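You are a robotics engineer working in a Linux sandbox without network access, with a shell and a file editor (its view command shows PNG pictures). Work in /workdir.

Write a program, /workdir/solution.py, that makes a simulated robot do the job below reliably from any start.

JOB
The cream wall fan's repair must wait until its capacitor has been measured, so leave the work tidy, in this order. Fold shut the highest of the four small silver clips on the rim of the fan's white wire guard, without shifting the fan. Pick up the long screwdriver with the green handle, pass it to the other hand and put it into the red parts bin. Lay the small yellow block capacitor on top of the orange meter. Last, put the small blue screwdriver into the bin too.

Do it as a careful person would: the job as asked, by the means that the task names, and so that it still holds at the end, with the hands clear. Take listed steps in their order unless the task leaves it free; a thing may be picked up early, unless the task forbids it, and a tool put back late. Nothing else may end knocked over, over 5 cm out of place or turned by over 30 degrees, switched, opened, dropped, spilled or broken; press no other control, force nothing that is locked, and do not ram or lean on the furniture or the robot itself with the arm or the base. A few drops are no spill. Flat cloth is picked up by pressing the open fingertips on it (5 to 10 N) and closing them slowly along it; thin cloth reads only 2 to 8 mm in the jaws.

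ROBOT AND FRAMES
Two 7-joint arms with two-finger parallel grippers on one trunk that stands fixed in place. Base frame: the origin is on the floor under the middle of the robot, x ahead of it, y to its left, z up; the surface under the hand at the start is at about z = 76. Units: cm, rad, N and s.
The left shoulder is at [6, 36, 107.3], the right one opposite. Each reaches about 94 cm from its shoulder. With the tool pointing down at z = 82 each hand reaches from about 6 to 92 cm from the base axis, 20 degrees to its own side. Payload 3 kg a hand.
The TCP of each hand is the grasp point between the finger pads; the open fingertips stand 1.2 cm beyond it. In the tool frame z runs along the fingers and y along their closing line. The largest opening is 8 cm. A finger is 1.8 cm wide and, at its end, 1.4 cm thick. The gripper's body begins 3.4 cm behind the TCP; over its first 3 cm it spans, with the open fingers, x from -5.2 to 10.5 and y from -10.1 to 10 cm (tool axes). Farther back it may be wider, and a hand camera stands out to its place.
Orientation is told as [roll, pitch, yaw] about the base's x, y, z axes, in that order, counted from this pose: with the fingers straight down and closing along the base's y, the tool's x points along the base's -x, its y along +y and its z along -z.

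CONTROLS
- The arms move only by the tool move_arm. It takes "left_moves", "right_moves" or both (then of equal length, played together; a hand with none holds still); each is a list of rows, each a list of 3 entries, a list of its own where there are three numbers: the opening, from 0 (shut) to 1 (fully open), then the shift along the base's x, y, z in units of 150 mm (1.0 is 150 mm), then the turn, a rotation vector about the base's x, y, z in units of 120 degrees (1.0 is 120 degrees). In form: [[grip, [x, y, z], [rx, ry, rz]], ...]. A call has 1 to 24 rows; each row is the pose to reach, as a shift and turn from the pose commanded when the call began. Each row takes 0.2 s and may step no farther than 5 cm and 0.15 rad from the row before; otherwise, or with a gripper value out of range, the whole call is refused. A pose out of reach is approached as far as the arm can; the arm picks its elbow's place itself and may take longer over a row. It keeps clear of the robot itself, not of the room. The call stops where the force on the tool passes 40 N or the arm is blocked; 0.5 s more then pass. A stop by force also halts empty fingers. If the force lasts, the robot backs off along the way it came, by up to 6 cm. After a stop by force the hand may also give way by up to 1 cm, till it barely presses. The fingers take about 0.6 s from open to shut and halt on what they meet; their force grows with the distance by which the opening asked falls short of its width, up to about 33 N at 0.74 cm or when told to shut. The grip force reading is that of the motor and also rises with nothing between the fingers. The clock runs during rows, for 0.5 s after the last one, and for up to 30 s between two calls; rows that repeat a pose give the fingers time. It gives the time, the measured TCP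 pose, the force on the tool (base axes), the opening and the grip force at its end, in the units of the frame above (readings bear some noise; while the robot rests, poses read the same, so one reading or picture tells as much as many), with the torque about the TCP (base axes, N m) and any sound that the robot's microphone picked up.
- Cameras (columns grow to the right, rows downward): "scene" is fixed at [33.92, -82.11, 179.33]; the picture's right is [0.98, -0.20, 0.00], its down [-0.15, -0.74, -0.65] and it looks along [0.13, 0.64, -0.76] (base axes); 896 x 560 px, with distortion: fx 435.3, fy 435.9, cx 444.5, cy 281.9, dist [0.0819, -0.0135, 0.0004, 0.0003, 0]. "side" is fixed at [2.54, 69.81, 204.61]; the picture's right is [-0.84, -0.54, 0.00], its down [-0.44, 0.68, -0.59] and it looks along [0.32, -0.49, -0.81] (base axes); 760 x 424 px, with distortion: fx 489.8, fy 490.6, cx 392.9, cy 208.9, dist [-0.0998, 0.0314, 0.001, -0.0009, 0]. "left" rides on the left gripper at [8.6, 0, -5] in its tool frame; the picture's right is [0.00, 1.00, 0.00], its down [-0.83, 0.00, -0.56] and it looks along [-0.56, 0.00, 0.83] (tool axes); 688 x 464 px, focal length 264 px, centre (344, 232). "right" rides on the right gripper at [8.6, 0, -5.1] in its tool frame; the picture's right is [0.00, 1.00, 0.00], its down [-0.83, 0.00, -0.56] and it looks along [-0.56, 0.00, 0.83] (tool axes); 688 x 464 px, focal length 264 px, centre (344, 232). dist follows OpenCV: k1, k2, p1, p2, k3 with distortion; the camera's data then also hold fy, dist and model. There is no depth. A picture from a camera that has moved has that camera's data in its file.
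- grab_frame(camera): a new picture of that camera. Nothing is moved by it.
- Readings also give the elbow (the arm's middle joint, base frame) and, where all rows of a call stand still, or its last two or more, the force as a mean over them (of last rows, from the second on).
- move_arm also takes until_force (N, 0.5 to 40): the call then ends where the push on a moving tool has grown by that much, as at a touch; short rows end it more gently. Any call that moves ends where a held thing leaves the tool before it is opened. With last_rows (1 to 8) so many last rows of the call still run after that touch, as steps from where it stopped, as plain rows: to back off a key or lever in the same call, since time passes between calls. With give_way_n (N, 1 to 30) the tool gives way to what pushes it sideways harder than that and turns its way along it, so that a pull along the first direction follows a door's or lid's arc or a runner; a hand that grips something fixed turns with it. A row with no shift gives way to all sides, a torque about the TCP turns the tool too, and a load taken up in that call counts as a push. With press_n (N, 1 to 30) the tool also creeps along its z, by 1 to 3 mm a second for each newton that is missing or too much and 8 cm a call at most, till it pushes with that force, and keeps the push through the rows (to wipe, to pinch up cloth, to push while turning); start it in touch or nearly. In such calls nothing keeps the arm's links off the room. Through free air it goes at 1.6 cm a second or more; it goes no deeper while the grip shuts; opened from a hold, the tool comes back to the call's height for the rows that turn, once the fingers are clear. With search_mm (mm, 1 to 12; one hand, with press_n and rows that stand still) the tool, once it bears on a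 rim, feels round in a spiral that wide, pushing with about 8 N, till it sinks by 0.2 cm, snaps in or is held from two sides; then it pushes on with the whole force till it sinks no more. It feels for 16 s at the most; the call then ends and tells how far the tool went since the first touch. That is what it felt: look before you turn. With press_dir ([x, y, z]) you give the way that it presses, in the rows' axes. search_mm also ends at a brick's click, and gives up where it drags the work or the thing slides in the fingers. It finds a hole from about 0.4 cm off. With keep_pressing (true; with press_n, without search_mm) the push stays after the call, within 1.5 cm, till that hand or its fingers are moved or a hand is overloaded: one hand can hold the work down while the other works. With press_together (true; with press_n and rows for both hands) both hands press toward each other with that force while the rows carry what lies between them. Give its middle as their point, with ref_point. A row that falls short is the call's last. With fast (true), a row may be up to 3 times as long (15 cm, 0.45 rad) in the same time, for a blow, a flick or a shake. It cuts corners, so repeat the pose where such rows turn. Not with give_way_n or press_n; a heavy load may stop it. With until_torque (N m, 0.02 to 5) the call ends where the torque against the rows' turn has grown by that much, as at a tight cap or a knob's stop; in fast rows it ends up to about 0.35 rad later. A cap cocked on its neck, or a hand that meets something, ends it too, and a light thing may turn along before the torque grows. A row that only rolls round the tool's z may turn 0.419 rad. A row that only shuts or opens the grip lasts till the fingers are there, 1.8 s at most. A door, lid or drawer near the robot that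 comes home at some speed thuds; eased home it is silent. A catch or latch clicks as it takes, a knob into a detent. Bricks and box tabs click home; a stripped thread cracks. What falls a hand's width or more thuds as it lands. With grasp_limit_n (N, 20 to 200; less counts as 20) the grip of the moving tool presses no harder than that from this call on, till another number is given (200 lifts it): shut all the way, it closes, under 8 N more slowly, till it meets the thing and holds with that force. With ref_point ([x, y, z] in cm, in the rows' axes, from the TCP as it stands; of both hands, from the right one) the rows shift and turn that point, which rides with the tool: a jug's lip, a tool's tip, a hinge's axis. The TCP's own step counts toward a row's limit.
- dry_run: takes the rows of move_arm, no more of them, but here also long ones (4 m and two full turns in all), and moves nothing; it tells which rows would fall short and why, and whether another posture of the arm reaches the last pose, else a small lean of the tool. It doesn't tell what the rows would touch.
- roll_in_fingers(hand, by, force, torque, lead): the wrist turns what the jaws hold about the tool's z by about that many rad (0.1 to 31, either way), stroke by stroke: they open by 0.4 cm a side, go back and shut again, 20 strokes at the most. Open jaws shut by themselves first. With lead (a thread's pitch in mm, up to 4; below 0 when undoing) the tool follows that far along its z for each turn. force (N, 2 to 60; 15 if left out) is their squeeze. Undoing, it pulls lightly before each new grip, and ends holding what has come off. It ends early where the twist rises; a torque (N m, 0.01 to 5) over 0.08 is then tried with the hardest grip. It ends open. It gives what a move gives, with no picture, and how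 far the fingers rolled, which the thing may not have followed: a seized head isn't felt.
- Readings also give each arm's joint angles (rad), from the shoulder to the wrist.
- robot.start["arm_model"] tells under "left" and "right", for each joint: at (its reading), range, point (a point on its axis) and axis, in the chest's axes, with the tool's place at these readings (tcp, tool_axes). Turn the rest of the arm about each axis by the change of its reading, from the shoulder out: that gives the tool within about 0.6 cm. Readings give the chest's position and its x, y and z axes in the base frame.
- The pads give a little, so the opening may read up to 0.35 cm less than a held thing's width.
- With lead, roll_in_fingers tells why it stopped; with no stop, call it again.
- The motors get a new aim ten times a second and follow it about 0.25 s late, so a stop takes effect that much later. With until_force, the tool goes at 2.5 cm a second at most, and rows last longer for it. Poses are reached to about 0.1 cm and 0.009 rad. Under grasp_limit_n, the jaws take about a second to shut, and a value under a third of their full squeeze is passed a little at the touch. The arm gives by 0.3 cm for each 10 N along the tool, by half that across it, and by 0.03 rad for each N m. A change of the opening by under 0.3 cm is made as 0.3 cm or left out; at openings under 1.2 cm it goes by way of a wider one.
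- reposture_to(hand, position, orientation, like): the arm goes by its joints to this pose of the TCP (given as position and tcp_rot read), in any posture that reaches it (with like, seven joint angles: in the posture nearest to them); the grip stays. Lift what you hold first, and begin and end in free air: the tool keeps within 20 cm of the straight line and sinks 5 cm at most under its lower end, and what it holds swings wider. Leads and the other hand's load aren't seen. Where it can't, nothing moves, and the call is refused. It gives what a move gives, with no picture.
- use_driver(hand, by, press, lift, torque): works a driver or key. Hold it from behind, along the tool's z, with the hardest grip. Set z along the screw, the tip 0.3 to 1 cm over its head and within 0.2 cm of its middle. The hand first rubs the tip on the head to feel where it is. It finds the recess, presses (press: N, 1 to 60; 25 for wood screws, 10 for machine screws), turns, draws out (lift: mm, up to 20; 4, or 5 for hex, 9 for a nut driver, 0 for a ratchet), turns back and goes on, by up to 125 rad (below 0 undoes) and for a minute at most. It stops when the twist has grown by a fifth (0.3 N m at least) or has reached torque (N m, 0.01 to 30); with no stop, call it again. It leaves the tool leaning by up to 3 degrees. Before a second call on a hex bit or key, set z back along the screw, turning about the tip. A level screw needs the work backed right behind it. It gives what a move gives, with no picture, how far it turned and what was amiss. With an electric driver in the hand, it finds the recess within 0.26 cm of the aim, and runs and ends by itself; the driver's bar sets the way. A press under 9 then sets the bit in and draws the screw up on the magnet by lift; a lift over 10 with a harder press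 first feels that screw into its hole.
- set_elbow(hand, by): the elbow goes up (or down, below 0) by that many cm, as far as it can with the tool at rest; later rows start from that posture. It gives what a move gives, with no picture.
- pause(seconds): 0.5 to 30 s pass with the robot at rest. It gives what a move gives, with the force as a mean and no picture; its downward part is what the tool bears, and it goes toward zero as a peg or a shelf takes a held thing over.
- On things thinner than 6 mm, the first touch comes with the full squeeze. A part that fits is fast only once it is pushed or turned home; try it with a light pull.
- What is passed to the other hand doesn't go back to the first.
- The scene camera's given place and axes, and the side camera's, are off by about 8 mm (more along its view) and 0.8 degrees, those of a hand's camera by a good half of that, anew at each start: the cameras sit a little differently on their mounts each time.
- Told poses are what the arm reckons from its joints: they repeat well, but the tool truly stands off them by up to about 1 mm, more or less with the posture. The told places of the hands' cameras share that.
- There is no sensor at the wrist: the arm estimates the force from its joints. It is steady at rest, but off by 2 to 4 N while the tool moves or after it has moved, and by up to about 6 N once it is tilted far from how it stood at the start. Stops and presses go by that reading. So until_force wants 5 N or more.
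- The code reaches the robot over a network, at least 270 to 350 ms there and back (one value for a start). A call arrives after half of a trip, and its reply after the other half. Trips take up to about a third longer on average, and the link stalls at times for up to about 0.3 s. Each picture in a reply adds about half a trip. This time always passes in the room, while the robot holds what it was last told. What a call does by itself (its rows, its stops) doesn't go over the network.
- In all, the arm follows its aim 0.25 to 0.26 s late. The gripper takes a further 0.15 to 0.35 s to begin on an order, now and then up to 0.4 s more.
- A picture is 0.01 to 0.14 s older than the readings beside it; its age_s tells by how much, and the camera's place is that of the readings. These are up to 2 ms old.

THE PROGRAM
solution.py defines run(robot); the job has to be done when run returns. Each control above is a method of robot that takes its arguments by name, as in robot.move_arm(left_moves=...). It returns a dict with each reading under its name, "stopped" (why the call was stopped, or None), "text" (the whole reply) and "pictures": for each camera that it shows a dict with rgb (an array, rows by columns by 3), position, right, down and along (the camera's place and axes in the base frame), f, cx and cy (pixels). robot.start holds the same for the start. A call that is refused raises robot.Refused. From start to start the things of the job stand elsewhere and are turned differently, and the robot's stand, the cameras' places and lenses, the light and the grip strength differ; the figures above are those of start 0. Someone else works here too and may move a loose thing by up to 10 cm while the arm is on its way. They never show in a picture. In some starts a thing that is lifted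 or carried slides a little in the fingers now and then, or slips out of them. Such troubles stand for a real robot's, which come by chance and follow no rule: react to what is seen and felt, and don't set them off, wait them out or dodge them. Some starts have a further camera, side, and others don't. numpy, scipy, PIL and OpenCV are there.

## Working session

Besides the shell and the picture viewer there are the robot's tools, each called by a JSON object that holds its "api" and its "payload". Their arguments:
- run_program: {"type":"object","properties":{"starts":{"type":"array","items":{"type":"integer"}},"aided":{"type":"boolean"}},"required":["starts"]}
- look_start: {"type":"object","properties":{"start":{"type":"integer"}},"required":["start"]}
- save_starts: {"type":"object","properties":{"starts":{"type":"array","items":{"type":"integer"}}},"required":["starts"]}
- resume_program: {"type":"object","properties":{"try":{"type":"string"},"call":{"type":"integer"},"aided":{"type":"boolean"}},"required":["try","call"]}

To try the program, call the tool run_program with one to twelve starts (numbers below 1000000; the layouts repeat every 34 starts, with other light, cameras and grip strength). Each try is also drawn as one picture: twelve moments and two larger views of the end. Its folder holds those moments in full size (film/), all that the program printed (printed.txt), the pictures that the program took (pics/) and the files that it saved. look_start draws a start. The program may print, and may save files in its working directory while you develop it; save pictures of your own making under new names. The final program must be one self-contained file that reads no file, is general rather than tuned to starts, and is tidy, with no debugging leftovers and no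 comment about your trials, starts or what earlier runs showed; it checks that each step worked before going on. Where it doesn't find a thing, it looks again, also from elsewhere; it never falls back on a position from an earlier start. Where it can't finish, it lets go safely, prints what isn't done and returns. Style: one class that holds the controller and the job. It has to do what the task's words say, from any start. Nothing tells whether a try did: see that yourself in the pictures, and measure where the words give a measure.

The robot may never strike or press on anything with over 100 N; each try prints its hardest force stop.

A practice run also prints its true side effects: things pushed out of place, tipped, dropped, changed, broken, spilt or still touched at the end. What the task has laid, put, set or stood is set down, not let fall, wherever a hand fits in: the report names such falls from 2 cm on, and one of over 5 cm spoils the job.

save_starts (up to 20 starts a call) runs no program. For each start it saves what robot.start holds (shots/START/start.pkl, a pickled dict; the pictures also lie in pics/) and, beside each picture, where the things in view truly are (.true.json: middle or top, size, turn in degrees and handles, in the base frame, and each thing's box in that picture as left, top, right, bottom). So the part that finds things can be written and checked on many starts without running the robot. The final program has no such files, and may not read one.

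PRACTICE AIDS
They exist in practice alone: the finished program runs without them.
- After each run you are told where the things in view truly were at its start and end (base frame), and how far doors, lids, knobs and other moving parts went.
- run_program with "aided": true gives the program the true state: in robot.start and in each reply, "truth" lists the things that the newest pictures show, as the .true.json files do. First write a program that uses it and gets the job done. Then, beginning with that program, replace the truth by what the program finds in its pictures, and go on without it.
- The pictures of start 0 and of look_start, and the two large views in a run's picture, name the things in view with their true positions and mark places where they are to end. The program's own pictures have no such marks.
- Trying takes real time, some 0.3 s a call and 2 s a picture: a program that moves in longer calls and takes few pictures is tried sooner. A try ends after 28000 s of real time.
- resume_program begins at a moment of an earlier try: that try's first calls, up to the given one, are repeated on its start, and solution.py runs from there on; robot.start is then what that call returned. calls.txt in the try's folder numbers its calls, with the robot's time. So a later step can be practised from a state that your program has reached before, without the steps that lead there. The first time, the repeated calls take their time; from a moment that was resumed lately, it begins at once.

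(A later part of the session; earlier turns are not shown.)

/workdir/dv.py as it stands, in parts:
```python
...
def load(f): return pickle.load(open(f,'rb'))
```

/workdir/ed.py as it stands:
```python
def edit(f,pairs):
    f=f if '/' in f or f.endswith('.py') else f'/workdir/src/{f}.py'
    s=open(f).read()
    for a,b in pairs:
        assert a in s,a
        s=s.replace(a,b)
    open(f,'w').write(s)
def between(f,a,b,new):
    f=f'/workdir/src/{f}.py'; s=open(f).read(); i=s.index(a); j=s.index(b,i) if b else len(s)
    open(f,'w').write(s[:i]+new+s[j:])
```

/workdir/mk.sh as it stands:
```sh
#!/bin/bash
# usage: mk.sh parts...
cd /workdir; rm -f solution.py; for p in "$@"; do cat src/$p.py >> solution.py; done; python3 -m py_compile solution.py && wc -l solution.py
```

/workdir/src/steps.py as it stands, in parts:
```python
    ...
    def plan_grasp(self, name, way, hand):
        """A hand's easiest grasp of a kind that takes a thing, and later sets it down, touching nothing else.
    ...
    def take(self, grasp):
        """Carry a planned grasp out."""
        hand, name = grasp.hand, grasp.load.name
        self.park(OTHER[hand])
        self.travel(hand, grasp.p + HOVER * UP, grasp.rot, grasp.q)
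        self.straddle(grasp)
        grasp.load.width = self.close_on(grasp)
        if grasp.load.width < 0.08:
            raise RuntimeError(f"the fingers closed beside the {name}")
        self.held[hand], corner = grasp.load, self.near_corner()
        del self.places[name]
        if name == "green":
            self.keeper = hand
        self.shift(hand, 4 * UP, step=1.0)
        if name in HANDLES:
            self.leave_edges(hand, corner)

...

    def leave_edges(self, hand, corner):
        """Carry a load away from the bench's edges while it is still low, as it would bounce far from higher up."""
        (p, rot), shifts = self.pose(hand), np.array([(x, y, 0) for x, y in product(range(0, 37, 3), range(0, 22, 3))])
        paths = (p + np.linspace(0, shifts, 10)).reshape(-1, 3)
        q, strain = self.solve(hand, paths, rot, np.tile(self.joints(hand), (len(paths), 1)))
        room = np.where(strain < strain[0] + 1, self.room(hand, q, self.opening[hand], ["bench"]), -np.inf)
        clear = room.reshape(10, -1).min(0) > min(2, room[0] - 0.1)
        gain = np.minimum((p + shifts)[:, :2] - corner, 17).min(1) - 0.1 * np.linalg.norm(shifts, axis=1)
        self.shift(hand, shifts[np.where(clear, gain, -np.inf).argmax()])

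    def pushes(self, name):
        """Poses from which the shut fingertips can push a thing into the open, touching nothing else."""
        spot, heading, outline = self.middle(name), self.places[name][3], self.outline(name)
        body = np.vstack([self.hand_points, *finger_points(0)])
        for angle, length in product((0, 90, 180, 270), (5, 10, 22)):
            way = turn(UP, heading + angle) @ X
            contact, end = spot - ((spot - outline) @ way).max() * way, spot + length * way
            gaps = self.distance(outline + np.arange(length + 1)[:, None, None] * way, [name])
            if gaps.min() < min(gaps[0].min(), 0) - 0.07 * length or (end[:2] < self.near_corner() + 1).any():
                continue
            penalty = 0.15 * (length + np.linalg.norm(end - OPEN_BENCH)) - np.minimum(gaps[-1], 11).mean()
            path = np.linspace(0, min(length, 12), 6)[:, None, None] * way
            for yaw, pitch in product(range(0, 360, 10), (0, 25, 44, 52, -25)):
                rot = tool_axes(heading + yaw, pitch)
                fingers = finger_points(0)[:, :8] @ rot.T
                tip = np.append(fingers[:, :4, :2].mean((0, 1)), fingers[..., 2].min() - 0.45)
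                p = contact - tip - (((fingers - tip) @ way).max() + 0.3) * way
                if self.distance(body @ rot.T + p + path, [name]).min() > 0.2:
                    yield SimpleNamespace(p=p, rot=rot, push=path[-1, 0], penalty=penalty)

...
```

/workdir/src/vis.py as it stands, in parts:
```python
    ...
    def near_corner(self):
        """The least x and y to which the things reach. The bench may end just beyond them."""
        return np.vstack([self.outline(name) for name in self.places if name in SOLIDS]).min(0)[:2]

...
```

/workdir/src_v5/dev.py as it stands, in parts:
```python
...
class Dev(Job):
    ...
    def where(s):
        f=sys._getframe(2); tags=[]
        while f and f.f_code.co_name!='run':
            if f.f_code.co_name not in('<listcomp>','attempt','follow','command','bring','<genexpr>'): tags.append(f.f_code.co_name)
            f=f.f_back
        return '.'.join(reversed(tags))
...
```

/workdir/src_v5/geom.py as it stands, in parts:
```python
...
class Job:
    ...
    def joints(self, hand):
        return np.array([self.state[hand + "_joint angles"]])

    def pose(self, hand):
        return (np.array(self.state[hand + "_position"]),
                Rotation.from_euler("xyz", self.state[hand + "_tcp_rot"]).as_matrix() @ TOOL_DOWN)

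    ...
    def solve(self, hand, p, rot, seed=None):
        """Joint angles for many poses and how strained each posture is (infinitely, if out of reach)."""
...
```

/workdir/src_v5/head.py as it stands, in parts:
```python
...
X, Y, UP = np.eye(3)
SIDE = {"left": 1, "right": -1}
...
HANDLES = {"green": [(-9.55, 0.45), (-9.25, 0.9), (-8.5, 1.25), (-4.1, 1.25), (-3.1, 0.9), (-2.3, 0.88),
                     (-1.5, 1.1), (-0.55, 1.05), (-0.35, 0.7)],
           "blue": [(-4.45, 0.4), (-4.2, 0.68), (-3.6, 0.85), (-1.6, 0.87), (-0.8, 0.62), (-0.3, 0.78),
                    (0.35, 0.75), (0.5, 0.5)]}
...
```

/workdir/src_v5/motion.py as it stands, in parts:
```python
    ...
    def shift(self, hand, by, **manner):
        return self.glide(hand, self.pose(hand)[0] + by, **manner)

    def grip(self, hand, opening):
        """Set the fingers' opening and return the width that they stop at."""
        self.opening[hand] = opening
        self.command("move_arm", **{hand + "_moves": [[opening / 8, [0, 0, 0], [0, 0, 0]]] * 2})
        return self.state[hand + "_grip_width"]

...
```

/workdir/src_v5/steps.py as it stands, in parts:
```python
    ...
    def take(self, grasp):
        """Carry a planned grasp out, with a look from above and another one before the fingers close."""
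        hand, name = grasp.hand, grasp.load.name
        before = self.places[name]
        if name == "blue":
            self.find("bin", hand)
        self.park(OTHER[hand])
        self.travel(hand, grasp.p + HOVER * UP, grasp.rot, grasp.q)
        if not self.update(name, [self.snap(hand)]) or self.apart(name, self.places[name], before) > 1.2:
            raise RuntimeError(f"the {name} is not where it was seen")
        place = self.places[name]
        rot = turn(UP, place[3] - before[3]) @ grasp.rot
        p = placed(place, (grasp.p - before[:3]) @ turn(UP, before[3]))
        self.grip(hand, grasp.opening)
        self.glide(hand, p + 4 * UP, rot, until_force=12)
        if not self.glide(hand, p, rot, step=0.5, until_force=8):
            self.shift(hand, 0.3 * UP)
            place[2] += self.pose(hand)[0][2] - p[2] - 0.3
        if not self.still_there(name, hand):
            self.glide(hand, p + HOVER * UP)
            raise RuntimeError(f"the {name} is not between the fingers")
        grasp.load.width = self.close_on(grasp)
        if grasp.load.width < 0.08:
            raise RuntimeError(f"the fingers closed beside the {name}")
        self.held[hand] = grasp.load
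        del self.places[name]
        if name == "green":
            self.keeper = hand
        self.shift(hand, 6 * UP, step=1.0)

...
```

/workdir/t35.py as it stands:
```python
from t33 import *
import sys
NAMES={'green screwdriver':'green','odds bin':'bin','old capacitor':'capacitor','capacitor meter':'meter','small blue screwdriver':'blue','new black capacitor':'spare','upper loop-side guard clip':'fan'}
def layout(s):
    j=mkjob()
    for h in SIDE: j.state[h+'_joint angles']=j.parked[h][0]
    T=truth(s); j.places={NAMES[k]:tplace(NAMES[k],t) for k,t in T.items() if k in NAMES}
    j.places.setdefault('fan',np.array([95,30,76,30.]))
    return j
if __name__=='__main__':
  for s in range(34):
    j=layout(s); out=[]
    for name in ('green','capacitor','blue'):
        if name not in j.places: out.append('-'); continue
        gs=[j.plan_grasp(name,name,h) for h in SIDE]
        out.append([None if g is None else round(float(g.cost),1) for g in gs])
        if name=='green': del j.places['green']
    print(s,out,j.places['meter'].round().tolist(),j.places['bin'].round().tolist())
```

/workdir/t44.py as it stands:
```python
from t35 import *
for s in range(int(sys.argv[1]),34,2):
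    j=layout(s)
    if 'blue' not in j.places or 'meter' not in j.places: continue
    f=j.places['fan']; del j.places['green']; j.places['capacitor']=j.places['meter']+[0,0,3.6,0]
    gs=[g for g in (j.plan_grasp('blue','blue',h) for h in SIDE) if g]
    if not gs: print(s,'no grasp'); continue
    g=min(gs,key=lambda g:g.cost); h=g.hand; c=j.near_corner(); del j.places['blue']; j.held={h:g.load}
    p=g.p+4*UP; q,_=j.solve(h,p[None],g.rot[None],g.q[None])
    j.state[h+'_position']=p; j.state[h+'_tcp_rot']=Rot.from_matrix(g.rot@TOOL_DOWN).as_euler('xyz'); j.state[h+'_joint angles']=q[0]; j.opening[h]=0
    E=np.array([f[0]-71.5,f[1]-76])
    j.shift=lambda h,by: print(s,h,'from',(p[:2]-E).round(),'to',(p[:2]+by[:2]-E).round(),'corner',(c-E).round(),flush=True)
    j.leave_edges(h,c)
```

```bash
cd /workdir && cat > t45.py <<'EOF'
from t35 import *
import pickle,os
def cases():
  out=[]
  for s in range(34):
    j=layout(s)
    if 'blue' not in j.places or 'meter' not in j.places: continue
    del j.places['green']; j.places['capacitor']=j.places['meter']+[0,0,3.6,0]
    gs=[g for g in (j.plan_grasp('blue','blue',h) for h in SIDE) if g]
    if gs: out.append((s,min(gs,key=lambda g:g.cost),dict(j.places)))
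  return out
if not os.path.exists('cases.pkl'): pickle.dump(cases(),open('cases.pkl','wb'))
j=layout(0)
for s,g,places in pickle.load(open('cases.pkl','rb')):
    j.places=dict(places); f=j.places['fan']; h=g.hand; c=j.near_corner(); yaw=j.places['blue'][3]; del j.places['blue']; j.held={h:g.load}
    for k in SIDE: j.state[k+'_joint angles']=j.parked[k][0]
    p=g.p+4*UP; q0,_=j.solve(h,p[None],g.rot[None],g.q[None]); E=np.array([f[0]-71.5,f[1]-76])
    shifts=np.array([(x,y,0) for x,y in product(range(0,37,3),range(0,19,3))]); row=f'{s:2d} {(p[:2]-E).round()} butt {(yaw+180)%360:.0f}'
    for via in (0.5*shifts,shifts*(1,0,0)):
        paths=(p+np.vstack([np.linspace(0,via,8),np.linspace(via,shifts,6)])).reshape(-1,3)
        q,strain=j.solve(h,paths,g.rot,np.tile(q0,(len(paths),1)))
        room=np.where(strain<strain[0]+1,j.room(h,q,0,['bench']),-np.inf)
        clear=room.reshape(14,-1).min(0)>min(1,room[0]-0.1)
        gain=np.minimum((p+shifts)[:,:2]-c,13).min(1)-0.1*np.linalg.norm(shifts,axis=1)
        row+=f' | {((p+shifts[np.where(clear,gain,-np.inf).argmax()])[:2]-E).round()}'
    print(row,'room %.1f'%room[0],flush=True)
EOF
python3 t45.py
```

```text
 0 [25.  4.] butt 236 | [25. 16.] | [25. 16.] room 8.4
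 1 [7. 7.] butt 156 | [34. 16.] | [22. 16.] room 7.6
 2 [23.  4.] butt 285 | [32. 16.] | [32. 16.] room 8.4
 3 [22. 13.] butt 184 | [40. 25.] | [34. 25.] room 2.1
 4 [29. 30.] butt 195 | [29. 30.] | [29. 30.] room 4.8
 5 [ 7. 13.] butt 90 | [34. 19.] | [28. 19.] room 3.1
 6 [ 4. 10.] butt 209 | [28. 22.] | [28. 22.] room 7.6
 7 [21.  7.] butt 323 | [21. 16.] | [21. 16.] room 7.6
 8 [8. 6.] butt 201 | [32. 18.] | [32. 18.] room 7.6
 9 [27. 31.] butt 239 | [27. 31.] | [27. 31.] room 1.8
10 [29. 18.] butt 267 | [32. 30.] | [32. 30.] room 1.5
11 [23. 13.] butt 234 | [23. 25.] | [23. 25.] room 8.4
12 [24.  9.] butt 265 | [33. 21.] | [33. 21.] room 8.4
13 [ 6. 13.] butt 92 | [18. 19.] | [18. 19.] room 6.7
14 [8. 6.] butt 270 | [44. 12.] | [44. 18.] room 4.9
16 [20. 24.] butt 224 | [53. 36.] | [29. 36.] room 3.1
17 [22. 14.] butt 222 | [37. 26.] | [34. 26.] room 3.9
18 [13. 20.] butt 96 | [22. 26.] | [22. 26.] room 2.6
19 [13. 13.] butt 223 | [13. 13.] | [13. 13.] room 2.2
20 [20. 12.] butt 84 | [23. 18.] | [23. 18.] room 7.6
21 [10. 10.] butt 61 | [16. 16.] | [16. 16.] room 7.5
22 [ 9. 10.] butt 22 | [ 9. 10.] | [ 9. 10.] room 2.2
23 [23. 21.] butt 97 | [23. 27.] | [23. 27.] room 3.6
24 [13.  5.] butt 351 | [13.  5.] | [25. 11.] room 3.5
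25 [15.  9.] butt 20 | [15.  9.] | [15.  9.] room 1.7
26 [19. 12.] butt 172 | [31. 24.] | [31. 24.] room 7.6
27 [25.  7.] butt 239 | [34. 19.] | [34. 19.] room 6.4
28 [9. 4.] butt 250 | [45. 13.] | [36. 16.] room 7.6
29 [12.  4.] butt 278 | [45. 16.] | [42. 16.] room 8.4
30 [22. 20.] butt 111 | [22. 26.] | [22. 26.] room 2.8
31 [27.  5.] butt 236 | [39. 17.] | [36. 17.] room 5.6
32 [19. 14.] butt 314 | [46. 26.] | [34. 26.] room 3.0
33 [ 4. 14.] butt 270 | [28. 20.] | [28. 26.] room 5.2
```

```bash
cd /workdir && python3 - <<'EOF'
from ed import *
between('steps','    def leave_edges(self','    def pushes(self','''    def leave_edges(self, hand, corner):
        """Carry a load away from the bench's edges, along x and then y, before it is raised to where it would
        bounce off the bench if it fell."""
        (p, rot), shifts = self.pose(hand), np.array(list(product(range(0, 37, 3), range(0, 19, 3), [0])))
        paths = (p + np.vstack([np.linspace(0, shifts * X, 10), np.linspace(shifts * X, shifts, 5)])).reshape(-1, 3)
        q, strain = self.solve(hand, paths, rot, np.tile(self.joints(hand), (len(paths), 1)))
        room = np.where(strain < strain[0] + 1, self.room(hand, q, self.opening[hand], ["bench"]), -np.inf)
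        clear = room.reshape(-1, len(shifts)).min(0) > min(1.5, room[0] - 0.1)
        gain = np.minimum((p + shifts)[:, :2] - corner, 13).min(1) - 0.1 * np.linalg.norm(shifts, axis=1)
        for leg in np.diag(shifts[np.where(clear, gain, -np.inf).argmax()]):
            if leg.any():
                self.shift(hand, leg)

''')
edit('steps',[('''        if name in HANDLES:
            self.leave_edges''','''        if name == "blue":
            self.leave_edges''')])
EOF
sed -i "s/    j.shift=lambda h,by: print.*/    legs=[]; j.shift=lambda h,by: legs.append(by)/; s/    j.leave_edges(h,c)/    j.leave_edges(h,c); print(s,h,(p[:2]-E).round(),(p[:2]+sum(legs,np.zeros(3))[:2]-E).round(),end=' | ')/" t44.py
cat > src/inj4.py <<'EOF'

class Inj(Dev):
    """only the blue; drop it once on the high carry"""
    left=2
    def carry(s,hand,way):
        if s.held[hand].name=='blue' and s.left and 'set_aside' not in s.where():
            s.left-=1; k=np.random.default_rng().integers(2,11)
            super().carry(hand,way[:k+1]); print('inject',k); s.grip(hand,4); s.grip(hand,0)
        return super().carry(hand,way)
    def shut_clip(s): pass
    def bring(s,name):
        if name=='blue': super().bring(name)
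Dev0,Dev=Dev,Inj
EOF
./mk.sh head geom motion cam vis steps dev inj4; (python3 t44.py 0 > o1.txt 2>&1 & python3 t44.py 1 > o2.txt 2>&1; wait); cat o1.txt o2.txt
```

```text
1319 solution.py
0 right [25.  4.] [25. 16.] | 2 right [23.  4.] [35. 16.] | 4 left [29. 30.] [29. 30.] | 6 right [ 4. 10.] [28. 22.] | 8 right [8. 6.] [32. 18.] | 10 right [29. 18.] [32. 30.] | 12 right [24.  9.] [36. 21.] | 14 right [8. 6.] [44. 18.] | 16 right [20. 24.] [32. 36.] | 18 right [13. 20.] [28. 26.] | 20 right [20. 12.] [23. 18.] | 22 right [ 9. 10.] [ 9. 10.] | 24 right [13.  5.] [25. 11.] | 26 right [19. 12.] [31. 24.] | 28 right [9. 4.] [39. 16.] | 30 right [22. 20.] [31. 26.] | 32 right [19. 14.] [34. 26.] | 1 right [7. 7.] [25. 16.] | 3 right [22. 13.] [37. 28.] | 5 right [ 7. 13.] [ 7. 13.] | 7 right [21.  7.] [21. 16.] | 9 right [27. 31.] [27. 31.] | 11 right [23. 13.] [23. 25.] | 13 right [ 6. 13.] [21. 19.] | 15 no grasp
17 right [22. 14.] [34. 26.] | 19 right [13. 13.] [13. 13.] | 21 right [10. 10.] [16. 16.] | 23 right [23. 21.] [29. 27.] | 25 right [15.  9.] [15.  9.] | 27 right [25.  7.] [37. 19.] | 29 right [12.  4.] [45. 16.] | 31 right [27.  5.] [39. 17.] | 33 right [ 4. 14.] [31. 26.] | 
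```

{"api": "run_program", "payload": {"starts": [0,1,2,8,14,28,29,31,12,33], "aided": true}}

```text
start 0: the program ran to its end; ended at 314 s after 124 calls; force stops 0; side effects: black cloth was pushed out of place; picture: runs/040_start0/film.png
truly, at the start (base frame, cm): upper loop-side guard clip middle [78.3, 22.6, 106.0], turned to 80.0 degrees (shut 0.0, open 80.0); green screwdriver middle [83.2, -30.3, 77.4], turned 11.0 degrees; odds bin middle [35.5, -23.6, 82.2], turned -90.0 degrees; old capacitor middle [45.2, 2.3, 76.9], turned 146.0 degrees; capacitor meter middle [30.5, 23.3, 78.3], turned -54.0 degrees; small blue screwdriver middle [47.1, -53.8, 76.8], turned 56.0 degrees
truly, at the end (base frame, cm): green screwdriver middle [81.6, -24.6, 77.4], turned -29.0 degrees; odds bin middle [35.5, -23.6, 82.2], turned -90.0 degrees; old capacitor middle [45.2, 2.3, 76.9], turned 146.0 degrees; capacitor meter middle [30.5, 23.3, 78.3], turned -54.0 degrees; small blue screwdriver middle [33.5, -21.3, 77.2], turned -81.0 degrees
truly, parts that move: upper loop-side guard clip turns from 0 (shut) to 80 (open) degrees: 80 at the start, 80 to 80 on the way, 80 at the end; fan head turns from 0 (shut) to 35 (open) degrees: 0.1 at the start, 0.1 to 0.1 on the way, 0.1 at the end; pliers handle turns from 0 (shut) to 32 (open) degrees: 0.2 at the start, 0.2 to 0.4 on the way, 0.4 at the end; meter test key slides from 0 (shut) to 2 (open) mm: -0 at the start, -0 to -0 on the way, -0 at the end; fan rotor turns from 0 (shut) to 360 (open) degrees: -0 at the start, -0 to -0 on the way, -0 at the end; fan tilt joint turns from 0 (shut) to 25 (open) degrees: -0 at the start, -0 to -0 on the way, -0 at the end; meter needle turns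 from 0 (shut) to 90 (open) degrees: 0 at the start, 0 to 0 on the way, 0 at the end; lower loop-side guard clip turns from 0 (shut) to 80 (open) degrees: 80 at the start, 80 to 80 on the way, 80 at the end
inject 3
Trying to put the blue screwdriver in the bin: the blue left the right hand.
inject 4
Trying to put the blue screwdriver in the bin: the blue left the right hand.
Trying to put the blue screwdriver in the bin: the blue had to be moved into the open first.
All done.

start 1: the program ran to its end; ended at 326 s after 127 calls; force stops 0; side effects: none; picture: runs/040_start1/film.png
truly, at the start (base frame, cm): upper loop-side guard clip middle [83.3, 37.7, 106.0], turned to 80.0 degrees (shut 0.0, open 80.0); green screwdriver middle [88.2, -15.2, 77.4], turned 11.0 degrees; odds bin middle [43.9, -10.3, 82.2], turned -17.0 degrees; old capacitor middle [50.3, 12.4, 76.9], turned -33.0 degrees; capacitor meter middle [40.2, 25.3, 78.3], turned -52.0 degrees; small blue screwdriver middle [34.2, -39.7, 76.8], turned -24.0 degrees
truly, at the end (base frame, cm): green screwdriver middle [88.2, -15.2, 77.4], turned 11.0 degrees; odds bin middle [43.9, -10.3, 82.2], turned -17.0 degrees; old capacitor middle [50.3, 12.4, 76.9], turned -33.0 degrees; capacitor meter middle [40.2, 25.3, 78.3], turned -52.0 degrees; small blue screwdriver middle [41.4, -11.6, 77.2], turned -8.0 degrees
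truly, parts that move: upper loop-side guard clip turns from 0 (shut) to 80 (open) degrees: 80 at the start, 80 to 80 on the way, 80 at the end; pliers handle turns from 0 (shut) to 32 (open) degrees: 0.2 at the start, 0.2 to 0.2 on the way, 0.2 at the end; meter test key slides from 0 (shut) to 2 (open) mm: -0 at the start, -0 to -0 on the way, -0 at the end; fan head turns from 0 (shut) to 35 (open) degrees: 0.1 at the start, 0.1 to 0.1 on the way, 0.1 at the end; fan rotor turns from 0 (shut) to 360 (open) degrees: -0 at the start, -0 to -0 on the way, -0 at the end; fan tilt joint turns from 0 (shut) to 25 (open) degrees: -0 at the start, -0 to -0 on the way, -0 at the end; meter needle turns from 0 (shut) to 90 (open) degrees: 0 at the start, 0 to 0 on the way, 0 at the end; fan speed knob turns from 0 (shut) to 135 (open) degrees: 0 at the start, 0 to 0 on the way, 0 at the end
inject 2
Trying to put the blue screwdriver in the bin: the blue left the right hand.
Trying to put the blue screwdriver in the bin: the blue had to be moved into the open first.
inject 9
Trying to put the blue screwdriver in the bin: the blue left the right hand.
All done.

start 2: the program ran to its end; ended at 311 s after 126 calls; force stops 0; side effects: none; picture: runs/040_start2/film.png
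truly, at the start (base frame, cm): upper loop-side guard clip middle [83.3, 37.6, 106.0], turned to 80.0 degrees (shut 0.0, open 80.0); green screwdriver middle [88.2, -15.3, 77.4], turned 11.0 degrees; odds bin middle [38.6, -18.1, 82.2], turned -74.0 degrees; old capacitor middle [47.5, -2.6, 76.9], turned -177.0 degrees; capacitor meter middle [33.2, 33.6, 78.3], turned 14.0 degrees; small blue screwdriver middle [46.8, -38.2, 76.8], turned 105.0 degrees
truly, at the end (base frame, cm): upper loop-side guard clip middle [83.3, 37.6, 106.0], turned to 80.0 degrees (shut 0.0, open 80.0); green screwdriver middle [88.2, -15.3, 77.4], turned 11.0 degrees; odds bin middle [38.6, -18.1, 82.2], turned -74.0 degrees; old capacitor middle [47.5, -2.6, 76.9], turned -177.0 degrees; capacitor meter middle [33.2, 33.6, 78.3], turned 14.0 degrees; small blue screwdriver middle [37.0, -20.2, 77.2], turned 96.0 degrees
truly, parts that move: upper loop-side guard clip turns from 0 (shut) to 80 (open) degrees: 80 at the start, 80 to 80 on the way, 80 at the end; pliers handle turns from 0 (shut) to 32 (open) degrees: 0.2 at the start, 0.2 to 0.4 on the way, 0.4 at the end; meter test key slides from 0 (shut) to 2 (open) mm: -0 at the start, -0 to -0 on the way, -0 at the end; meter needle turns from 0 (shut) to 90 (open) degrees: 0 at the start, 0 to 0 on the way, 0 at the end; fan head turns from 0 (shut) to 35 (open) degrees: 0.1 at the start, 0.1 to 0.1 on the way, 0.1 at the end; fan rotor turns from 0 (shut) to 360 (open) degrees: -0 at the start, -0 to -0 on the way, -0 at the end; fan tilt joint turns from 0 (shut) to 25 (open) degrees: -0 at the start, -0 to -0 on the way, -0 at the end; fan speed knob turns from 0 (shut) to 135 (open) degrees: 0 at the start, 0 to 0 on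 the way, 0 at the end
inject 2
Trying to put the blue screwdriver in the bin: the blue left the right hand.
inject 4
Trying to put the blue screwdriver in the bin: the blue left the right hand.
Trying to put the blue screwdriver in the bin: the blue had to be moved into the open first.
All done.

start 8: the program ran to its end; ended at 299 s after 116 calls; force stops 0; side effects: none; picture: runs/040_start8/film.png
truly, at the start (base frame, cm): upper loop-side guard clip middle [88.3, 42.6, 106.0], turned to 80.0 degrees (shut 0.0, open 80.0); green screwdriver middle [93.2, -10.3, 77.4], turned 11.0 degrees; odds bin middle [46.3, -1.7, 82.2], turned 8.0 degrees; old capacitor middle [39.2, 26.7, 76.9], turned -167.0 degrees; capacitor meter middle [41.1, 37.4, 78.3], turned 68.0 degrees; small blue screwdriver middle [40.5, -33.2, 76.8], turned 21.0 degrees; meter test key middle [47.8, 34.7, 79.8], slid to -0.0 (shut 0.0, open 0.2)
truly, at the end (base frame, cm): upper loop-side guard clip middle [88.3, 42.6, 106.0], turned to 80.0 degrees (shut 0.0, open 80.0); green screwdriver middle [93.2, -10.3, 77.4], turned 11.0 degrees; odds bin middle [46.3, -1.7, 82.2], turned 8.0 degrees; old capacitor middle [39.2, 26.7, 76.9], turned -167.0 degrees; capacitor meter middle [41.1, 37.4, 78.3], turned 68.0 degrees; small blue screwdriver middle [44.6, -4.5, 77.2], turned -169.0 degrees
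truly, parts that move: upper loop-side guard clip turns from 0 (shut) to 80 (open) degrees: 80 at the start, 80 to 80 on the way, 80 at the end; meter test key slides from 0 (shut) to 2 (open) mm: -0 at the start, -0 to -0 on the way, -0 at the end; fan head turns from 0 (shut) to 35 (open) degrees: 0.1 at the start, 0.1 to 0.1 on the way, 0.1 at the end; meter needle turns from 0 (shut) to 90 (open) degrees: 0 at the start, 0 to 0 on the way, 0 at the end; pliers handle turns from 0 (shut) to 32 (open) degrees: 0.2 at the start, 0.2 to 0.5 on the way, 0.5 at the end
Trying to put the blue screwdriver in the bin: the blue is not where it was seen.
inject 2
Trying to put the blue screwdriver in the bin: the blue left the right hand.
inject 4
Trying to put the blue screwdriver in the bin: the blue left the right hand.
All done.

start 14: the program ran to its end; ended at 1120 s after 332 calls; force stops 0; side effects: blue screwdriver on the floor; picture: runs/040_start14/film.png
truly, at the start (base frame, cm): upper loop-side guard clip middle [83.3, 37.7, 106.0], turned to 80.0 degrees (shut 0.0, open 80.0); green screwdriver middle [88.2, -15.2, 77.4], turned 11.0 degrees; odds bin middle [44.0, -17.1, 82.2], turned -89.0 degrees; old capacitor middle [31.5, 14.2, 76.9], turned 105.0 degrees; capacitor meter middle [45.0, 42.6, 78.3], turned 29.0 degrees; small blue screwdriver middle [33.2, -36.4, 76.8], turned 90.0 degrees
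truly, at the end (base frame, cm): green screwdriver middle [88.2, -15.2, 77.4], turned 11.0 degrees; odds bin middle [44.0, -17.1, 82.2], turned -89.0 degrees; old capacitor middle [31.5, 14.2, 76.9], turned 105.0 degrees; capacitor meter middle [45.0, 42.6, 78.3], turned 29.0 degrees; small blue screwdriver middle [13.0, -8.9, 7.4], turned -143.0 degrees
truly, parts that move: upper loop-side guard clip turns from 0 (shut) to 80 (open) degrees: 80 at the start, 80 to 80 on the way, 80 at the end; pliers handle turns from 0 (shut) to 32 (open) degrees: 0.2 at the start, 0.2 to 0.4 on the way, 0.4 at the end; meter test key slides from 0 (shut) to 2 (open) mm: -0 at the start, -0 to -0 on the way, -0 at the end; fan head turns from 0 (shut) to 35 (open) degrees: 0.1 at the start, 0.1 to 0.1 on the way, 0.1 at the end; fan rotor turns from 0 (shut) to 360 (open) degrees: -0 at the start, -0 to -0 on the way, -0 at the end; fan tilt joint turns from 0 (shut) to 25 (open) degrees: -0 at the start, -0 to -0 on the way, -0 at the end; meter needle turns from 0 (shut) to 90 (open) degrees: 0 at the start, 0 to 0 on the way, 0 at the end; fan speed knob turns from 0 (shut) to 135 (open) degrees: 0 at the start, 0 to 0 on the way, 0 at the end
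inject 6
Trying to put the blue screwdriver in the bin: the blue left the right hand.
Trying to put the blue screwdriver in the bin: the blue had to be moved into the open first.
inject 9
Trying to put the blue screwdriver in the bin: the blue left the right hand.
Trying to put the blue screwdriver in the bin: the blue was not found.
Trying to put the blue screwdriver in the bin: the blue was not found.
Trying to put the blue screwdriver in the bin: the blue was not found.
Trying to put the blue screwdriver in the bin: the blue was not found.
Trying to put the blue screwdriver in the bin: the blue was not found.
Not done: put the blue screwdriver in the bin.

start 28: the program ran to its end; ended at 402 s after 146 calls; force stops 0; side effects: none; picture: runs/040_start28/film.png
truly, at the start (base frame, cm): upper loop-side guard clip middle [88.3, 42.6, 106.0], turned to 80.0 degrees (shut 0.0, open 80.0); green screwdriver middle [93.2, -10.3, 77.4], turned 11.0 degrees; odds bin middle [50.2, -8.5, 82.2], turned 166.0 degrees; old capacitor middle [53.1, 11.6, 76.9], turned -70.0 degrees; capacitor meter middle [51.0, 43.5, 78.3], turned -120.0 degrees; small blue screwdriver middle [39.7, -33.7, 76.8], turned 70.0 degrees
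truly, at the end (base frame, cm): green screwdriver middle [93.2, -10.3, 77.4], turned 11.0 degrees; odds bin middle [50.2, -8.5, 82.2], turned 166.0 degrees; old capacitor middle [53.1, 11.6, 76.9], turned -70.0 degrees; capacitor meter middle [51.0, 43.5, 78.3], turned -120.0 degrees; small blue screwdriver middle [49.1, -5.8, 77.2], turned -21.0 degrees
truly, parts that move: upper loop-side guard clip turns from 0 (shut) to 80 (open) degrees: 80 at the start, 80 to 80 on the way, 80 at the end; meter test key slides from 0 (shut) to 2 (open) mm: -0 at the start, -0 to -0 on the way, -0 at the end; fan head turns from 0 (shut) to 35 (open) degrees: 0.1 at the start, 0.1 to 0.1 on the way, 0.1 at the end; pliers handle turns from 0 (shut) to 32 (open) degrees: 0.2 at the start, 0.2 to 0.5 on the way, 0.5 at the end; fan rotor turns from 0 (shut) to 360 (open) degrees: -0 at the start, -0 to -0 on the way, -0 at the end; meter needle turns from 0 (shut) to 90 (open) degrees: 0 at the start, 0 to 0 on the way, 0 at the end
inject 8
Trying to put the blue screwdriver in the bin: the blue left the right hand.
Trying to put the blue screwdriver in the bin: the fingers closed beside the blue.
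Trying to put the blue screwdriver in the bin: the blue had to be moved into the open first.
inject 8
Trying to put the blue screwdriver in the bin: the blue left the left hand.
All done.

start 29: the program ran to its end; ended at 390 s after 146 calls; force stops 0; side effects: black cloth was pushed out of place; picture: runs/040_start29/film.png
truly, at the start (base frame, cm): upper loop-side guard clip middle [93.3, 37.6, 106.0], turned to 80.0 degrees (shut 0.0, open 80.0); green screwdriver middle [98.2, -15.3, 77.4], turned 11.0 degrees; odds bin middle [54.1, -17.5, 82.2], turned -91.0 degrees; old capacitor middle [48.1, 9.6, 76.9], turned 81.0 degrees; capacitor meter middle [47.6, 27.5, 78.3], turned -16.0 degrees; small blue screwdriver middle [46.5, -37.9, 76.8], turned 98.0 degrees
truly, at the end (base frame, cm): green screwdriver middle [98.2, -15.5, 77.4], turned 8.0 degrees; odds bin middle [54.1, -17.5, 82.2], turned -91.0 degrees; old capacitor middle [48.1, 9.6, 76.9], turned 81.0 degrees; capacitor meter middle [47.6, 27.5, 78.3], turned -16.0 degrees; small blue screwdriver middle [51.8, -19.8, 77.2], turned -89.0 degrees
truly, parts that move: upper loop-side guard clip turns from 0 (shut) to 80 (open) degrees: 80 at the start, 80 to 80 on the way, 80 at the end; meter test key slides from 0 (shut) to 2 (open) mm: -0 at the start, -0 to -0 on the way, -0 at the end; fan head turns from 0 (shut) to 35 (open) degrees: 0.1 at the start, 0.1 to 0.1 on the way, 0.1 at the end; meter needle turns from 0 (shut) to 90 (open) degrees: 0 at the start, 0 to 0 on the way, 0 at the end; pliers handle turns from 0 (shut) to 32 (open) degrees: 0.3 at the start, -0 to 0.5 on the way, -0 at the end; fan tilt joint turns from 0 (shut) to 25 (open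) degrees: -0 at the start, -0 to -0 on the way, -0 at the end
inject 7
Trying to put the blue screwdriver in the bin: the blue left the right hand.
inject 4
Trying to put the blue screwdriver in the bin: the blue left the right hand.
Trying to put the blue screwdriver in the bin: the blue had to be moved into the open first.
Trying to put the blue screwdriver in the bin: the blue had to be moved into the open first.
All done.

start 31: the program ran to its end; ended at 315 s after 120 calls; force stops 0; side effects: none; picture: runs/040_start31/film.png
truly, at the start (base frame, cm): upper loop-side guard clip middle [73.3, 37.6, 106.0], turned to 80.0 degrees (shut 0.0, open 80.0); green screwdriver middle [78.2, -15.3, 77.4], turned 11.0 degrees; odds bin middle [32.4, -13.5, 82.2], turned 3.0 degrees; old capacitor middle [42.0, 19.6, 76.9], turned -125.0 degrees; capacitor meter middle [27.8, 42.9, 78.3], turned 177.0 degrees; small blue screwdriver middle [43.4, -37.9, 76.8], turned 56.0 degrees; meter test key middle [28.1, 50.1, 79.8], slid to -0.0 (shut 0.0, open 0.2)
truly, at the end (base frame, cm): green screwdriver middle [78.2, -15.3, 77.4], turned 11.0 degrees; odds bin middle [32.4, -13.5, 82.2], turned 3.0 degrees; old capacitor middle [42.0, 19.6, 76.9], turned -125.0 degrees; capacitor meter middle [27.8, 42.9, 78.3], turned 177.0 degrees; small blue screwdriver middle [30.3, -15.9, 77.2], turned -174.0 degrees
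truly, parts that move: upper loop-side guard clip turns from 0 (shut) to 80 (open) degrees: 80 at the start, 80 to 80 on the way, 80 at the end; meter test key slides from 0 (shut) to 2 (open) mm: -0 at the start, -0 to -0 on the way, -0 at the end; fan head turns from 0 (shut) to 35 (open) degrees: 0.1 at the start, 0.1 to 0.1 on the way, 0.1 at the end; pliers handle turns from 0 (shut) to 32 (open) degrees: 0.2 at the start, 0.2 to 0.3 on the way, 0.3 at the end; meter needle turns from 0 (shut) to 90 (open) degrees: 0 at the start, 0 to 0 on the way, 0 at the end; fan rotor turns from 0 (shut) to 360 (open) degrees: -0 at the start, -0 to -0 on the way, -0 at the end; fan tilt joint turns from 0 (shut) to 25 (open) degrees: -0 at the start, -0 to -0 on the way, -0 at the end
inject 5
Trying to put the blue screwdriver in the bin: the blue left the right hand.
inject 6
Trying to put the blue screwdriver in the bin: the blue left the right hand.
Trying to put the blue screwdriver in the bin: the blue left the right hand.
All done.

start 12: the program ran to its end; ended at 316 s after 127 calls; force stops 0; side effects: none; picture: runs/040_start12/film.png
truly, at the start (base frame, cm): upper loop-side guard clip middle [78.3, 32.7, 106.0], turned to 80.0 degrees (shut 0.0, open 80.0); green screwdriver middle [83.2, -20.2, 77.4], turned 11.0 degrees; odds bin middle [39.1, -14.4, 82.2], turned -85.0 degrees; old capacitor middle [35.1, 0.3, 76.9], turned 38.0 degrees; capacitor meter middle [45.2, 30.4, 78.3], turned -60.0 degrees; small blue screwdriver middle [44.4, -38.1, 76.8], turned 85.0 degrees
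truly, at the end (base frame, cm): upper loop-side guard clip middle [78.3, 32.7, 106.0], turned to 80.0 degrees (shut 0.0, open 80.0); green screwdriver middle [83.2, -20.2, 77.4], turned 11.0 degrees; odds bin middle [39.1, -14.4, 82.2], turned -85.0 degrees; old capacitor middle [35.1, 0.3, 76.9], turned 38.0 degrees; capacitor meter middle [45.2, 30.4, 78.3], turned -60.0 degrees; small blue screwdriver middle [36.9, -13.0, 77.2], turned -77.0 degrees
truly, parts that move: upper loop-side guard clip turns from 0 (shut) to 80 (open) degrees: 80 at the start, 80 to 80 on the way, 80 at the end; fan head turns from 0 (shut) to 35 (open) degrees: 0.1 at the start, 0.1 to 0.1 on the way, 0.1 at the end; pliers handle turns from 0 (shut) to 32 (open) degrees: 0.2 at the start, 0.2 to 0.5 on the way, 0.5 at the end; meter test key slides from 0 (shut) to 2 (open) mm: -0 at the start, -0 to -0 on the way, -0 at the end; meter needle turns from 0 (shut) to 90 (open) degrees: 0 at the start, 0 to 0 on the way, 0 at the end; fan rotor turns from 0 (shut) to 360 (open) degrees: -0 at the start, -0 to -0 on the way, -0 at the end; fan tilt joint turns from 0 (shut) to 25 (open) degrees: -0 at the start, -0 to -0 on the way, -0 at the end; fan speed knob turns from 0 (shut) to 135 (open) degrees: 0 at the start, 0 to 0 on the way, 0 at the end
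inject 7
Trying to put the blue screwdriver in the bin: the blue left the right hand.
inject 2
Trying to put the blue screwdriver in the bin: the blue left the right hand.
Trying to put the blue screwdriver in the bin: the blue had to be moved into the open first.
All done.

start 33: the program ran to its end; ended at 296 s after 115 calls; force stops 0; side effects: none; picture: runs/040_start33/film.png
truly, at the start (base frame, cm): upper loop-side guard clip middle [93.3, 37.7, 106.0], turned to 80.0 degrees (shut 0.0, open 80.0); green screwdriver middle [98.2, -15.2, 77.4], turned 11.0 degrees; odds bin middle [46.5, -5.9, 82.2], turned 166.0 degrees; old capacitor middle [52.4, 16.3, 76.9], turned -114.0 degrees; capacitor meter middle [63.7, 27.0, 78.3], turned -166.0 degrees; small blue screwdriver middle [39.5, -28.4, 76.8], turned 90.0 degrees
truly, at the end (base frame, cm): green screwdriver middle [98.2, -15.2, 77.4], turned 11.0 degrees; odds bin middle [46.5, -5.9, 82.2], turned 166.0 degrees; old capacitor middle [52.4, 16.3, 76.9], turned -114.0 degrees; capacitor meter middle [63.7, 27.0, 78.3], turned -166.0 degrees; small blue screwdriver middle [49.3, -3.8, 77.2], turned -11.0 degrees
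truly, parts that move: upper loop-side guard clip turns from 0 (shut) to 80 (open) degrees: 80 at the start, 80 to 80 on the way, 80 at the end; meter test key slides from 0 (shut) to 2 (open) mm: -0 at the start, -0 to -0 on the way, -0 at the end; fan head turns from 0 (shut) to 35 (open) degrees: 0.1 at the start, 0.1 to 0.1 on the way, 0.1 at the end; meter needle turns from 0 (shut) to 90 (open) degrees: 0 at the start, 0 to 0 on the way, 0 at the end
Trying to put the blue screwdriver in the bin: the blue left the right hand.
inject 4
Trying to put the blue screwdriver in the bin: the blue left the right hand.
inject 4
Trying to put the blue screwdriver in the bin: the blue left the right hand.
All done.
```

```bash
cd /workdir && for s in 0 29 14; do echo == $s; grep -A200 "STEP put the blue" runs/040_start$s/log.txt | grep -vE "find.look_at|LOC bin|park" | sed 's/ q\[.*\]//; s/ \[(0.*//' | cut -c1-120 | head -${N:-62}; done > o1.txt; sed -n 1,130p o1.txt
```

```text
== 0
STEP put the blue screwdriver in the bin
LOC blue [47.0, -53.8, 76.0, 57.4] err [-0.15, -0.02, 0.0, 1.37]
  117 pick.take.travel.swing r [45.4, -56.3, 91.6] F[0, 2, 2] w8.0 
  [pic 18 right pick.take.straddle]
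LOC blue [47.0, -53.8, 76.0, 55.9] err [-0.13, -0.05, 0.0, -0.1]
  120 pick.take.straddle.grip r [45.4, -56.3, 91.6] F[0, 2, 2] w4.6 
  125 pick.take.straddle.glide r [45.3, -56.3, 81.6] F[1, 2, 0] w4.6 
  128 pick.take.straddle.glide r [45.3, -56.4, 77.6] F[2, 3, 1] w4.6 
  [pic 19 right pick.take.straddle.still_there]
STILL blue score 0.84 apart 0.13 err [-0.13, -0.05, 0.0, -0.1]
  130 pick.take.close_on.grip r [45.3, -56.4, 77.6] F[2, 3, 1] w1.52 
  132 pick.take.shift.glide r [45.3, -56.4, 81.5] F[1, 2, 0] w1.52 
  135 pick.take.leave_edges.shift.glide r [45.3, -44.4, 81.6] F[2, 1, -1] w1.52 
  138 put.travel.shift.glide r [45.3, -44.3, 96.0] F[4, 2, 0] w1.52 
  139 put.travel.carry.carry r [43.1, -41.4, 96.1] F[1, 2, 2] w1.52 
PRINT inject 3
  140 put.travel.carry.grip r [43.1, -41.4, 96.0] F[0, 2, 2] w4.06  heard: thud
  142 put.travel.carry.grip r [43.1, -41.4, 96.0] F[0, 2, 2] w0.0 
PRINT Trying to put the blue screwdriver in the bin: the blue left the right hand.
LOC blue [44.9, -41.5, 76.0, 59.6] err [-0.12, 0.09, 0.3, 0.61]
  154 pick.take.travel.swing r [43.4, -44.1, 91.6] F[0, 1, 1] w7.96 
  [pic 22 right pick.take.straddle]
LOC blue [44.9, -41.5, 76.0, 59.5] err [-0.11, 0.06, 0.3, 0.47]
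  156 pick.take.straddle.grip r [43.4, -44.1, 91.6] F[0, 1, 2] w4.56 
  161 pick.take.straddle.glide r [43.4, -44.1, 81.6] F[3, 2, 3] w4.56 
  164 pick.take.straddle.glide r [43.4, -44.1, 77.6] F[4, 2, 1] w4.56 
  [pic 23 right pick.take.straddle.still_there]
STILL blue score 0.74 apart 0.11 err [-0.11, 0.06, 0.3, 0.47]
  166 pick.take.close_on.grip r [43.4, -44.1, 77.6] F[3, 2, 1] w1.52 
  168 pick.take.shift.glide r [43.4, -44.1, 81.6] F[2, 0, 2] w1.52 
  172 pick.take.leave_edges.shift.glide r [58.4, -44.1, 81.6] F[2, 2, 1] w1.52 
  173 pick.take.leave_edges.shift.glide r [58.4, -32.1, 81.6] F[1, 1, 1] w1.52 
  176 put.travel.shift.glide r [58.4, -32.1, 95.9] F[2, 3, 0] w1.52 
  178 put.travel.carry.carry r [52.1, -31.1, 96.0] F[1, 3, 1] w1.52 
PRINT inject 4
  179 put.travel.carry.grip r [52.1, -31.0, 96.0] F[2, 3, 1] w4.06  heard: thud
  181 put.travel.carry.grip r [52.1, -31.0, 96.0] F[2, 3, 1] w0.0 
PRINT Trying to put the blue screwdriver in the bin: the blue left the right hand.
LOC blue [53.2, -28.6, 76.0, 65.2] err [0.09, -0.04, 0.5, 0.22]
  194 pick.take.travel.swing r [51.9, -31.9, 93.0] F[0, 2, -1] w8.0 
  196 pick.take.travel.glide r [51.9, -31.8, 91.7] F[0, 2, 1] w8.0 
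  [pic 26 right pick.take.straddle]
LOC blue [53.2, -28.6, 76.0, 64.9] err [0.11, 0.02, 0.5, -0.09]
  198 pick.take.straddle.grip r [51.9, -31.8, 91.7] F[1, 2, 0] w4.6 
  203 pick.take.straddle.glide r [51.8, -31.7, 81.6] F[0, 1, 0] w4.6 
  205 pick.take.straddle.glide r [51.9, -31.8, 77.7] F[0, 2, 1] w4.6 
  [pic 27 right pick.take.straddle.still_there]
STILL blue score 0.96 apart 0.03 err [0.11, 0.02, 0.5, -0.09]
  208 pick.take.close_on.grip r [51.9, -31.8, 77.8] F[0, 2, 2] w1.6 
  209 pick.take.shift.glide r [51.9, -31.8, 81.7] F[0, 2, -1] w1.6 
  212 pick.take.leave_edges.shift.glide r [61.0, -31.8, 81.8] F[1, 3, 0] w1.6 
  214 pick.take.leave_edges.shift.glide r [60.9, -19.8, 81.7] F[-1, 1, -2] w1.6 
  218 pick.set_aside.travel.shift.glide r [60.9, -19.8, 87.0] F[0, 1, 0] w1.6 
  221 pick.set_aside.travel.carry.carry r [52.0, 11.5, 87.0] F[-1, 1, -2] w1.6 
  222 pick.set_aside.travel.glide r [52.1, 11.6, 85.7] F[1, -1, 0] w1.6 
  226 pick.set_aside.lower.glide r [52.0, 11.5, 78.6] F[0, 1, 0] w1.6 
  229 pick.set_aside.lower.glide r [52.1, 11.6, 77.7] F[1, 1, 0] w1.6 stopped in row 10 (right hand): the force on the t
  230 pick.set_aside.lower.shift.glide r [52.0, 11.5, 77.8] F[0, 1, 0] w1.6 
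  232 pick.set_aside.release.grip r [52.0, 11.6, 77.8] F[-1, 1, 0] w3.2 
  234 pick.set_aside.release.shift.glide r [52.0, 11.6, 82.0] F[-1, 2, -1] w3.2 
  235 pick.set_aside.release.shift.glide r [52.0, 11.5, 91.8] F[-1, 2, -1] w3.2 
PRINT Trying to put the blue screwdriver in the bin: the blue had to be moved into the open first.
== 29
STEP put the blue screwdriver in the bin
LOC blue [46.5, -37.9, 76.0, 98.5] err [-0.03, -0.02, 0.0, 0.52]
  118 pick.take.travel.swing r [47.0, -40.8, 91.6] F[0, 1, 2] w8.0 
  [pic 19 right pick.take.straddle]
LOC blue [46.4, -37.8, 76.0, 97.9] err [-0.07, 0.11, 0.0, -0.07]
  121 pick.take.straddle.grip r [47.0, -40.8, 91.6] F[0, 1, 2] w4.6 
  126 pick.take.straddle.glide r [46.8, -40.7, 81.6] F[-1, 0, 1] w4.6 
  128 pick.take.straddle.glide r [46.8, -40.7, 77.6] F[1, 0, 1] w4.6 
  [pic 20 right pick.take.straddle.still_there]
STILL blue score 0.71 apart 0.14 err [-0.07, 0.11, 0.0, -0.07]
  130 pick.take.close_on.grip r [46.8, -40.7, 77.6] F[1, 0, 1] w1.55 
  132 pick.take.shift.glide r [46.8, -40.8, 81.6] F[1, -1, 0] w1.55 
  137 pick.take.leave_edges.shift.glide r [79.8, -40.7, 81.5] F[1, 1, 1] w1.55 
  139 pick.take.leave_edges.shift.glide r [79.8, -28.8, 81.5] F[1, 2, 1] w1.55 
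  141 put.travel.shift.glide r [79.8, -28.7, 96.0] F[1, 0, 1] w1.55 
  143 put.travel.carry.carry r [67.5, -25.8, 96.1] F[0, 0, 3] w1.55 
PRINT inject 7
  145 put.travel.carry.grip r [67.6, -25.8, 96.1] F[0, 0, 3] w4.06  heard: thud
  147 put.travel.carry.grip r [67.6, -25.8, 96.1] F[0, 0, 3] w0.0 
PRINT Trying to put the blue screwdriver in the bin: the blue left the right hand.
LOC blue [69.3, -36.4, 76.0, 26.4] err [-0.15, 0.1, 0.3, 0.41]
LOC blue [69.2, -36.4, 76.0, 26.3] err [-0.26, 0.07, 0.3, 0.35]
  165 pick.take.travel.swing r [66.6, -37.7, 91.6] F[3, -1, 0] w8.0 
  [pic 24 right pick.take.straddle]
LOC blue [69.3, -36.4, 76.0, 26.3] err [-0.17, 0.14, 0.3, 0.32]
  167 pick.take.straddle.grip r [66.6, -37.7, 91.6] F[2, -1, 0] w4.6 
  172 pick.take.straddle.glide r [66.6, -37.7, 81.5] F[1, -1, 2] w4.6 
  174 pick.take.straddle.glide r [66.6, -37.7, 77.6] F[0, 0, 1] w4.6 
  [pic 25 right pick.take.straddle.still_there]
STILL blue score 0.88 apart 0.11 err [-0.17, 0.14, 0.3, 0.32]
  177 pick.take.close_on.grip r [66.6, -37.7, 77.6] F[0, 0, 1] w1.55 
  178 pick.take.shift.glide r [66.6, -37.7, 81.6] F[1, 2, 0] w1.55 
  182 pick.take.leave_edges.shift.glide r [75.7, -37.7, 81.6] F[1, 0, 0] w1.55 
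  183 pick.take.leave_edges.shift.glide r [75.7, -25.7, 81.6] F[1, -1, 1] w1.55 
  186 put.travel.shift.glide r [75.6, -25.8, 96.0] F[1, 0, 1] w1.55 
  187 put.travel.carry.carry r [69.7, -24.7, 96.0] F[0, -1, 1] w1.55 
PRINT inject 4
  189 put.travel.carry.grip r [69.7, -24.7, 96.0] F[0, -1, 1] w4.06  heard: thud
  191 put.travel.carry.grip r [69.7, -24.7, 96.0] F[0, -1, 1] w0.0 
PRINT Trying to put the blue screwdriver in the bin: the blue left the right hand.
LOC blue [69.7, -24.2, 76.0, 36.2] err [-0.12, 0.01, 0.3, -0.81]
  207 pick.nudge.travel.swing r [65.0, -28.8, 91.9] F[3, -1, -3] w7.97 
  209 pick.nudge.grip r [65.0, -28.8, 91.9] F[3, -1, -2] w0.0 
  214 pick.nudge.glide r [65.0, -28.8, 79.9] F[4, -1, -4] w0.0 
  216 pick.nudge.glide r [65.0, -28.8, 77.9] F[4, -1, -2] w0.0 
  222 pick.nudge.shift.glide r [72.4, -23.3, 77.8] F[4, 0, -2] w0.0 
  223 pick.nudge.shift.glide r [73.1, -22.8, 77.9] F[3, 0, -2] w0.0 
  225 pick.nudge.shift.glide r [72.4, -23.5, 91.9] F[3, 0, -3] w0.0 
PRINT Trying to put the blue screwdriver in the bin: the blue had to be moved into the open first.
LOC blue [71.3, -20.4, 76.0, 52.7] err [-0.14, -0.01, 0.3, -1.34]
  245 pick.take.travel.swing r [73.2, -18.0, 91.6] F[0, 0, 0] w8.0 
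  [pic 30 right pick.take.straddle]
LOC blue [71.1, -20.5, 76.0, 52.1] err [-0.26, -0.13, 0.3, -1.89]
  248 pick.take.straddle.grip r [73.2, -18.0, 91.6] F[0, 0, 0] w3.58 
  252 pick.take.straddle.glide r [73.0, -18.2, 81.5] F[0, 0, 1] w3.58 
  255 pick.take.straddle.glide r [73.1, -18.1, 77.7] F[0, 0, 3] w3.58 
  [pic 31 right pick.take.straddle.still_there]
STILL blue score 0.78 apart 0.55 err [-0.26, -0.13, 0.3, -1.89]
  258 pick.take.close_on.grip r [73.1, -18.0, 77.7] F[2, 2, 5] w0.2 
  259 pick.take.shift.glide r [73.1, -18.1, 81.6] F[0, 1, -1] w0.2 
  262 pick.take.leave_edges.shift.glide r [73.1, -12.1, 81.5] F[0, 0, 1] w0.2 
  266 pick.set_aside.travel.shift.glide r [73.1, -12.1, 96.0] F[2, 0, -2] w0.2 
== 14
STEP put the blue screwdriver in the bin
LOC blue [33.2, -36.5, 76.0, 451.1] err [-0.04, -0.09, 0.0, 1.08]
  116 pick.take.travel.swing r [33.3, -39.4, 91.7] F[2, 1, -1] w8.0 
```

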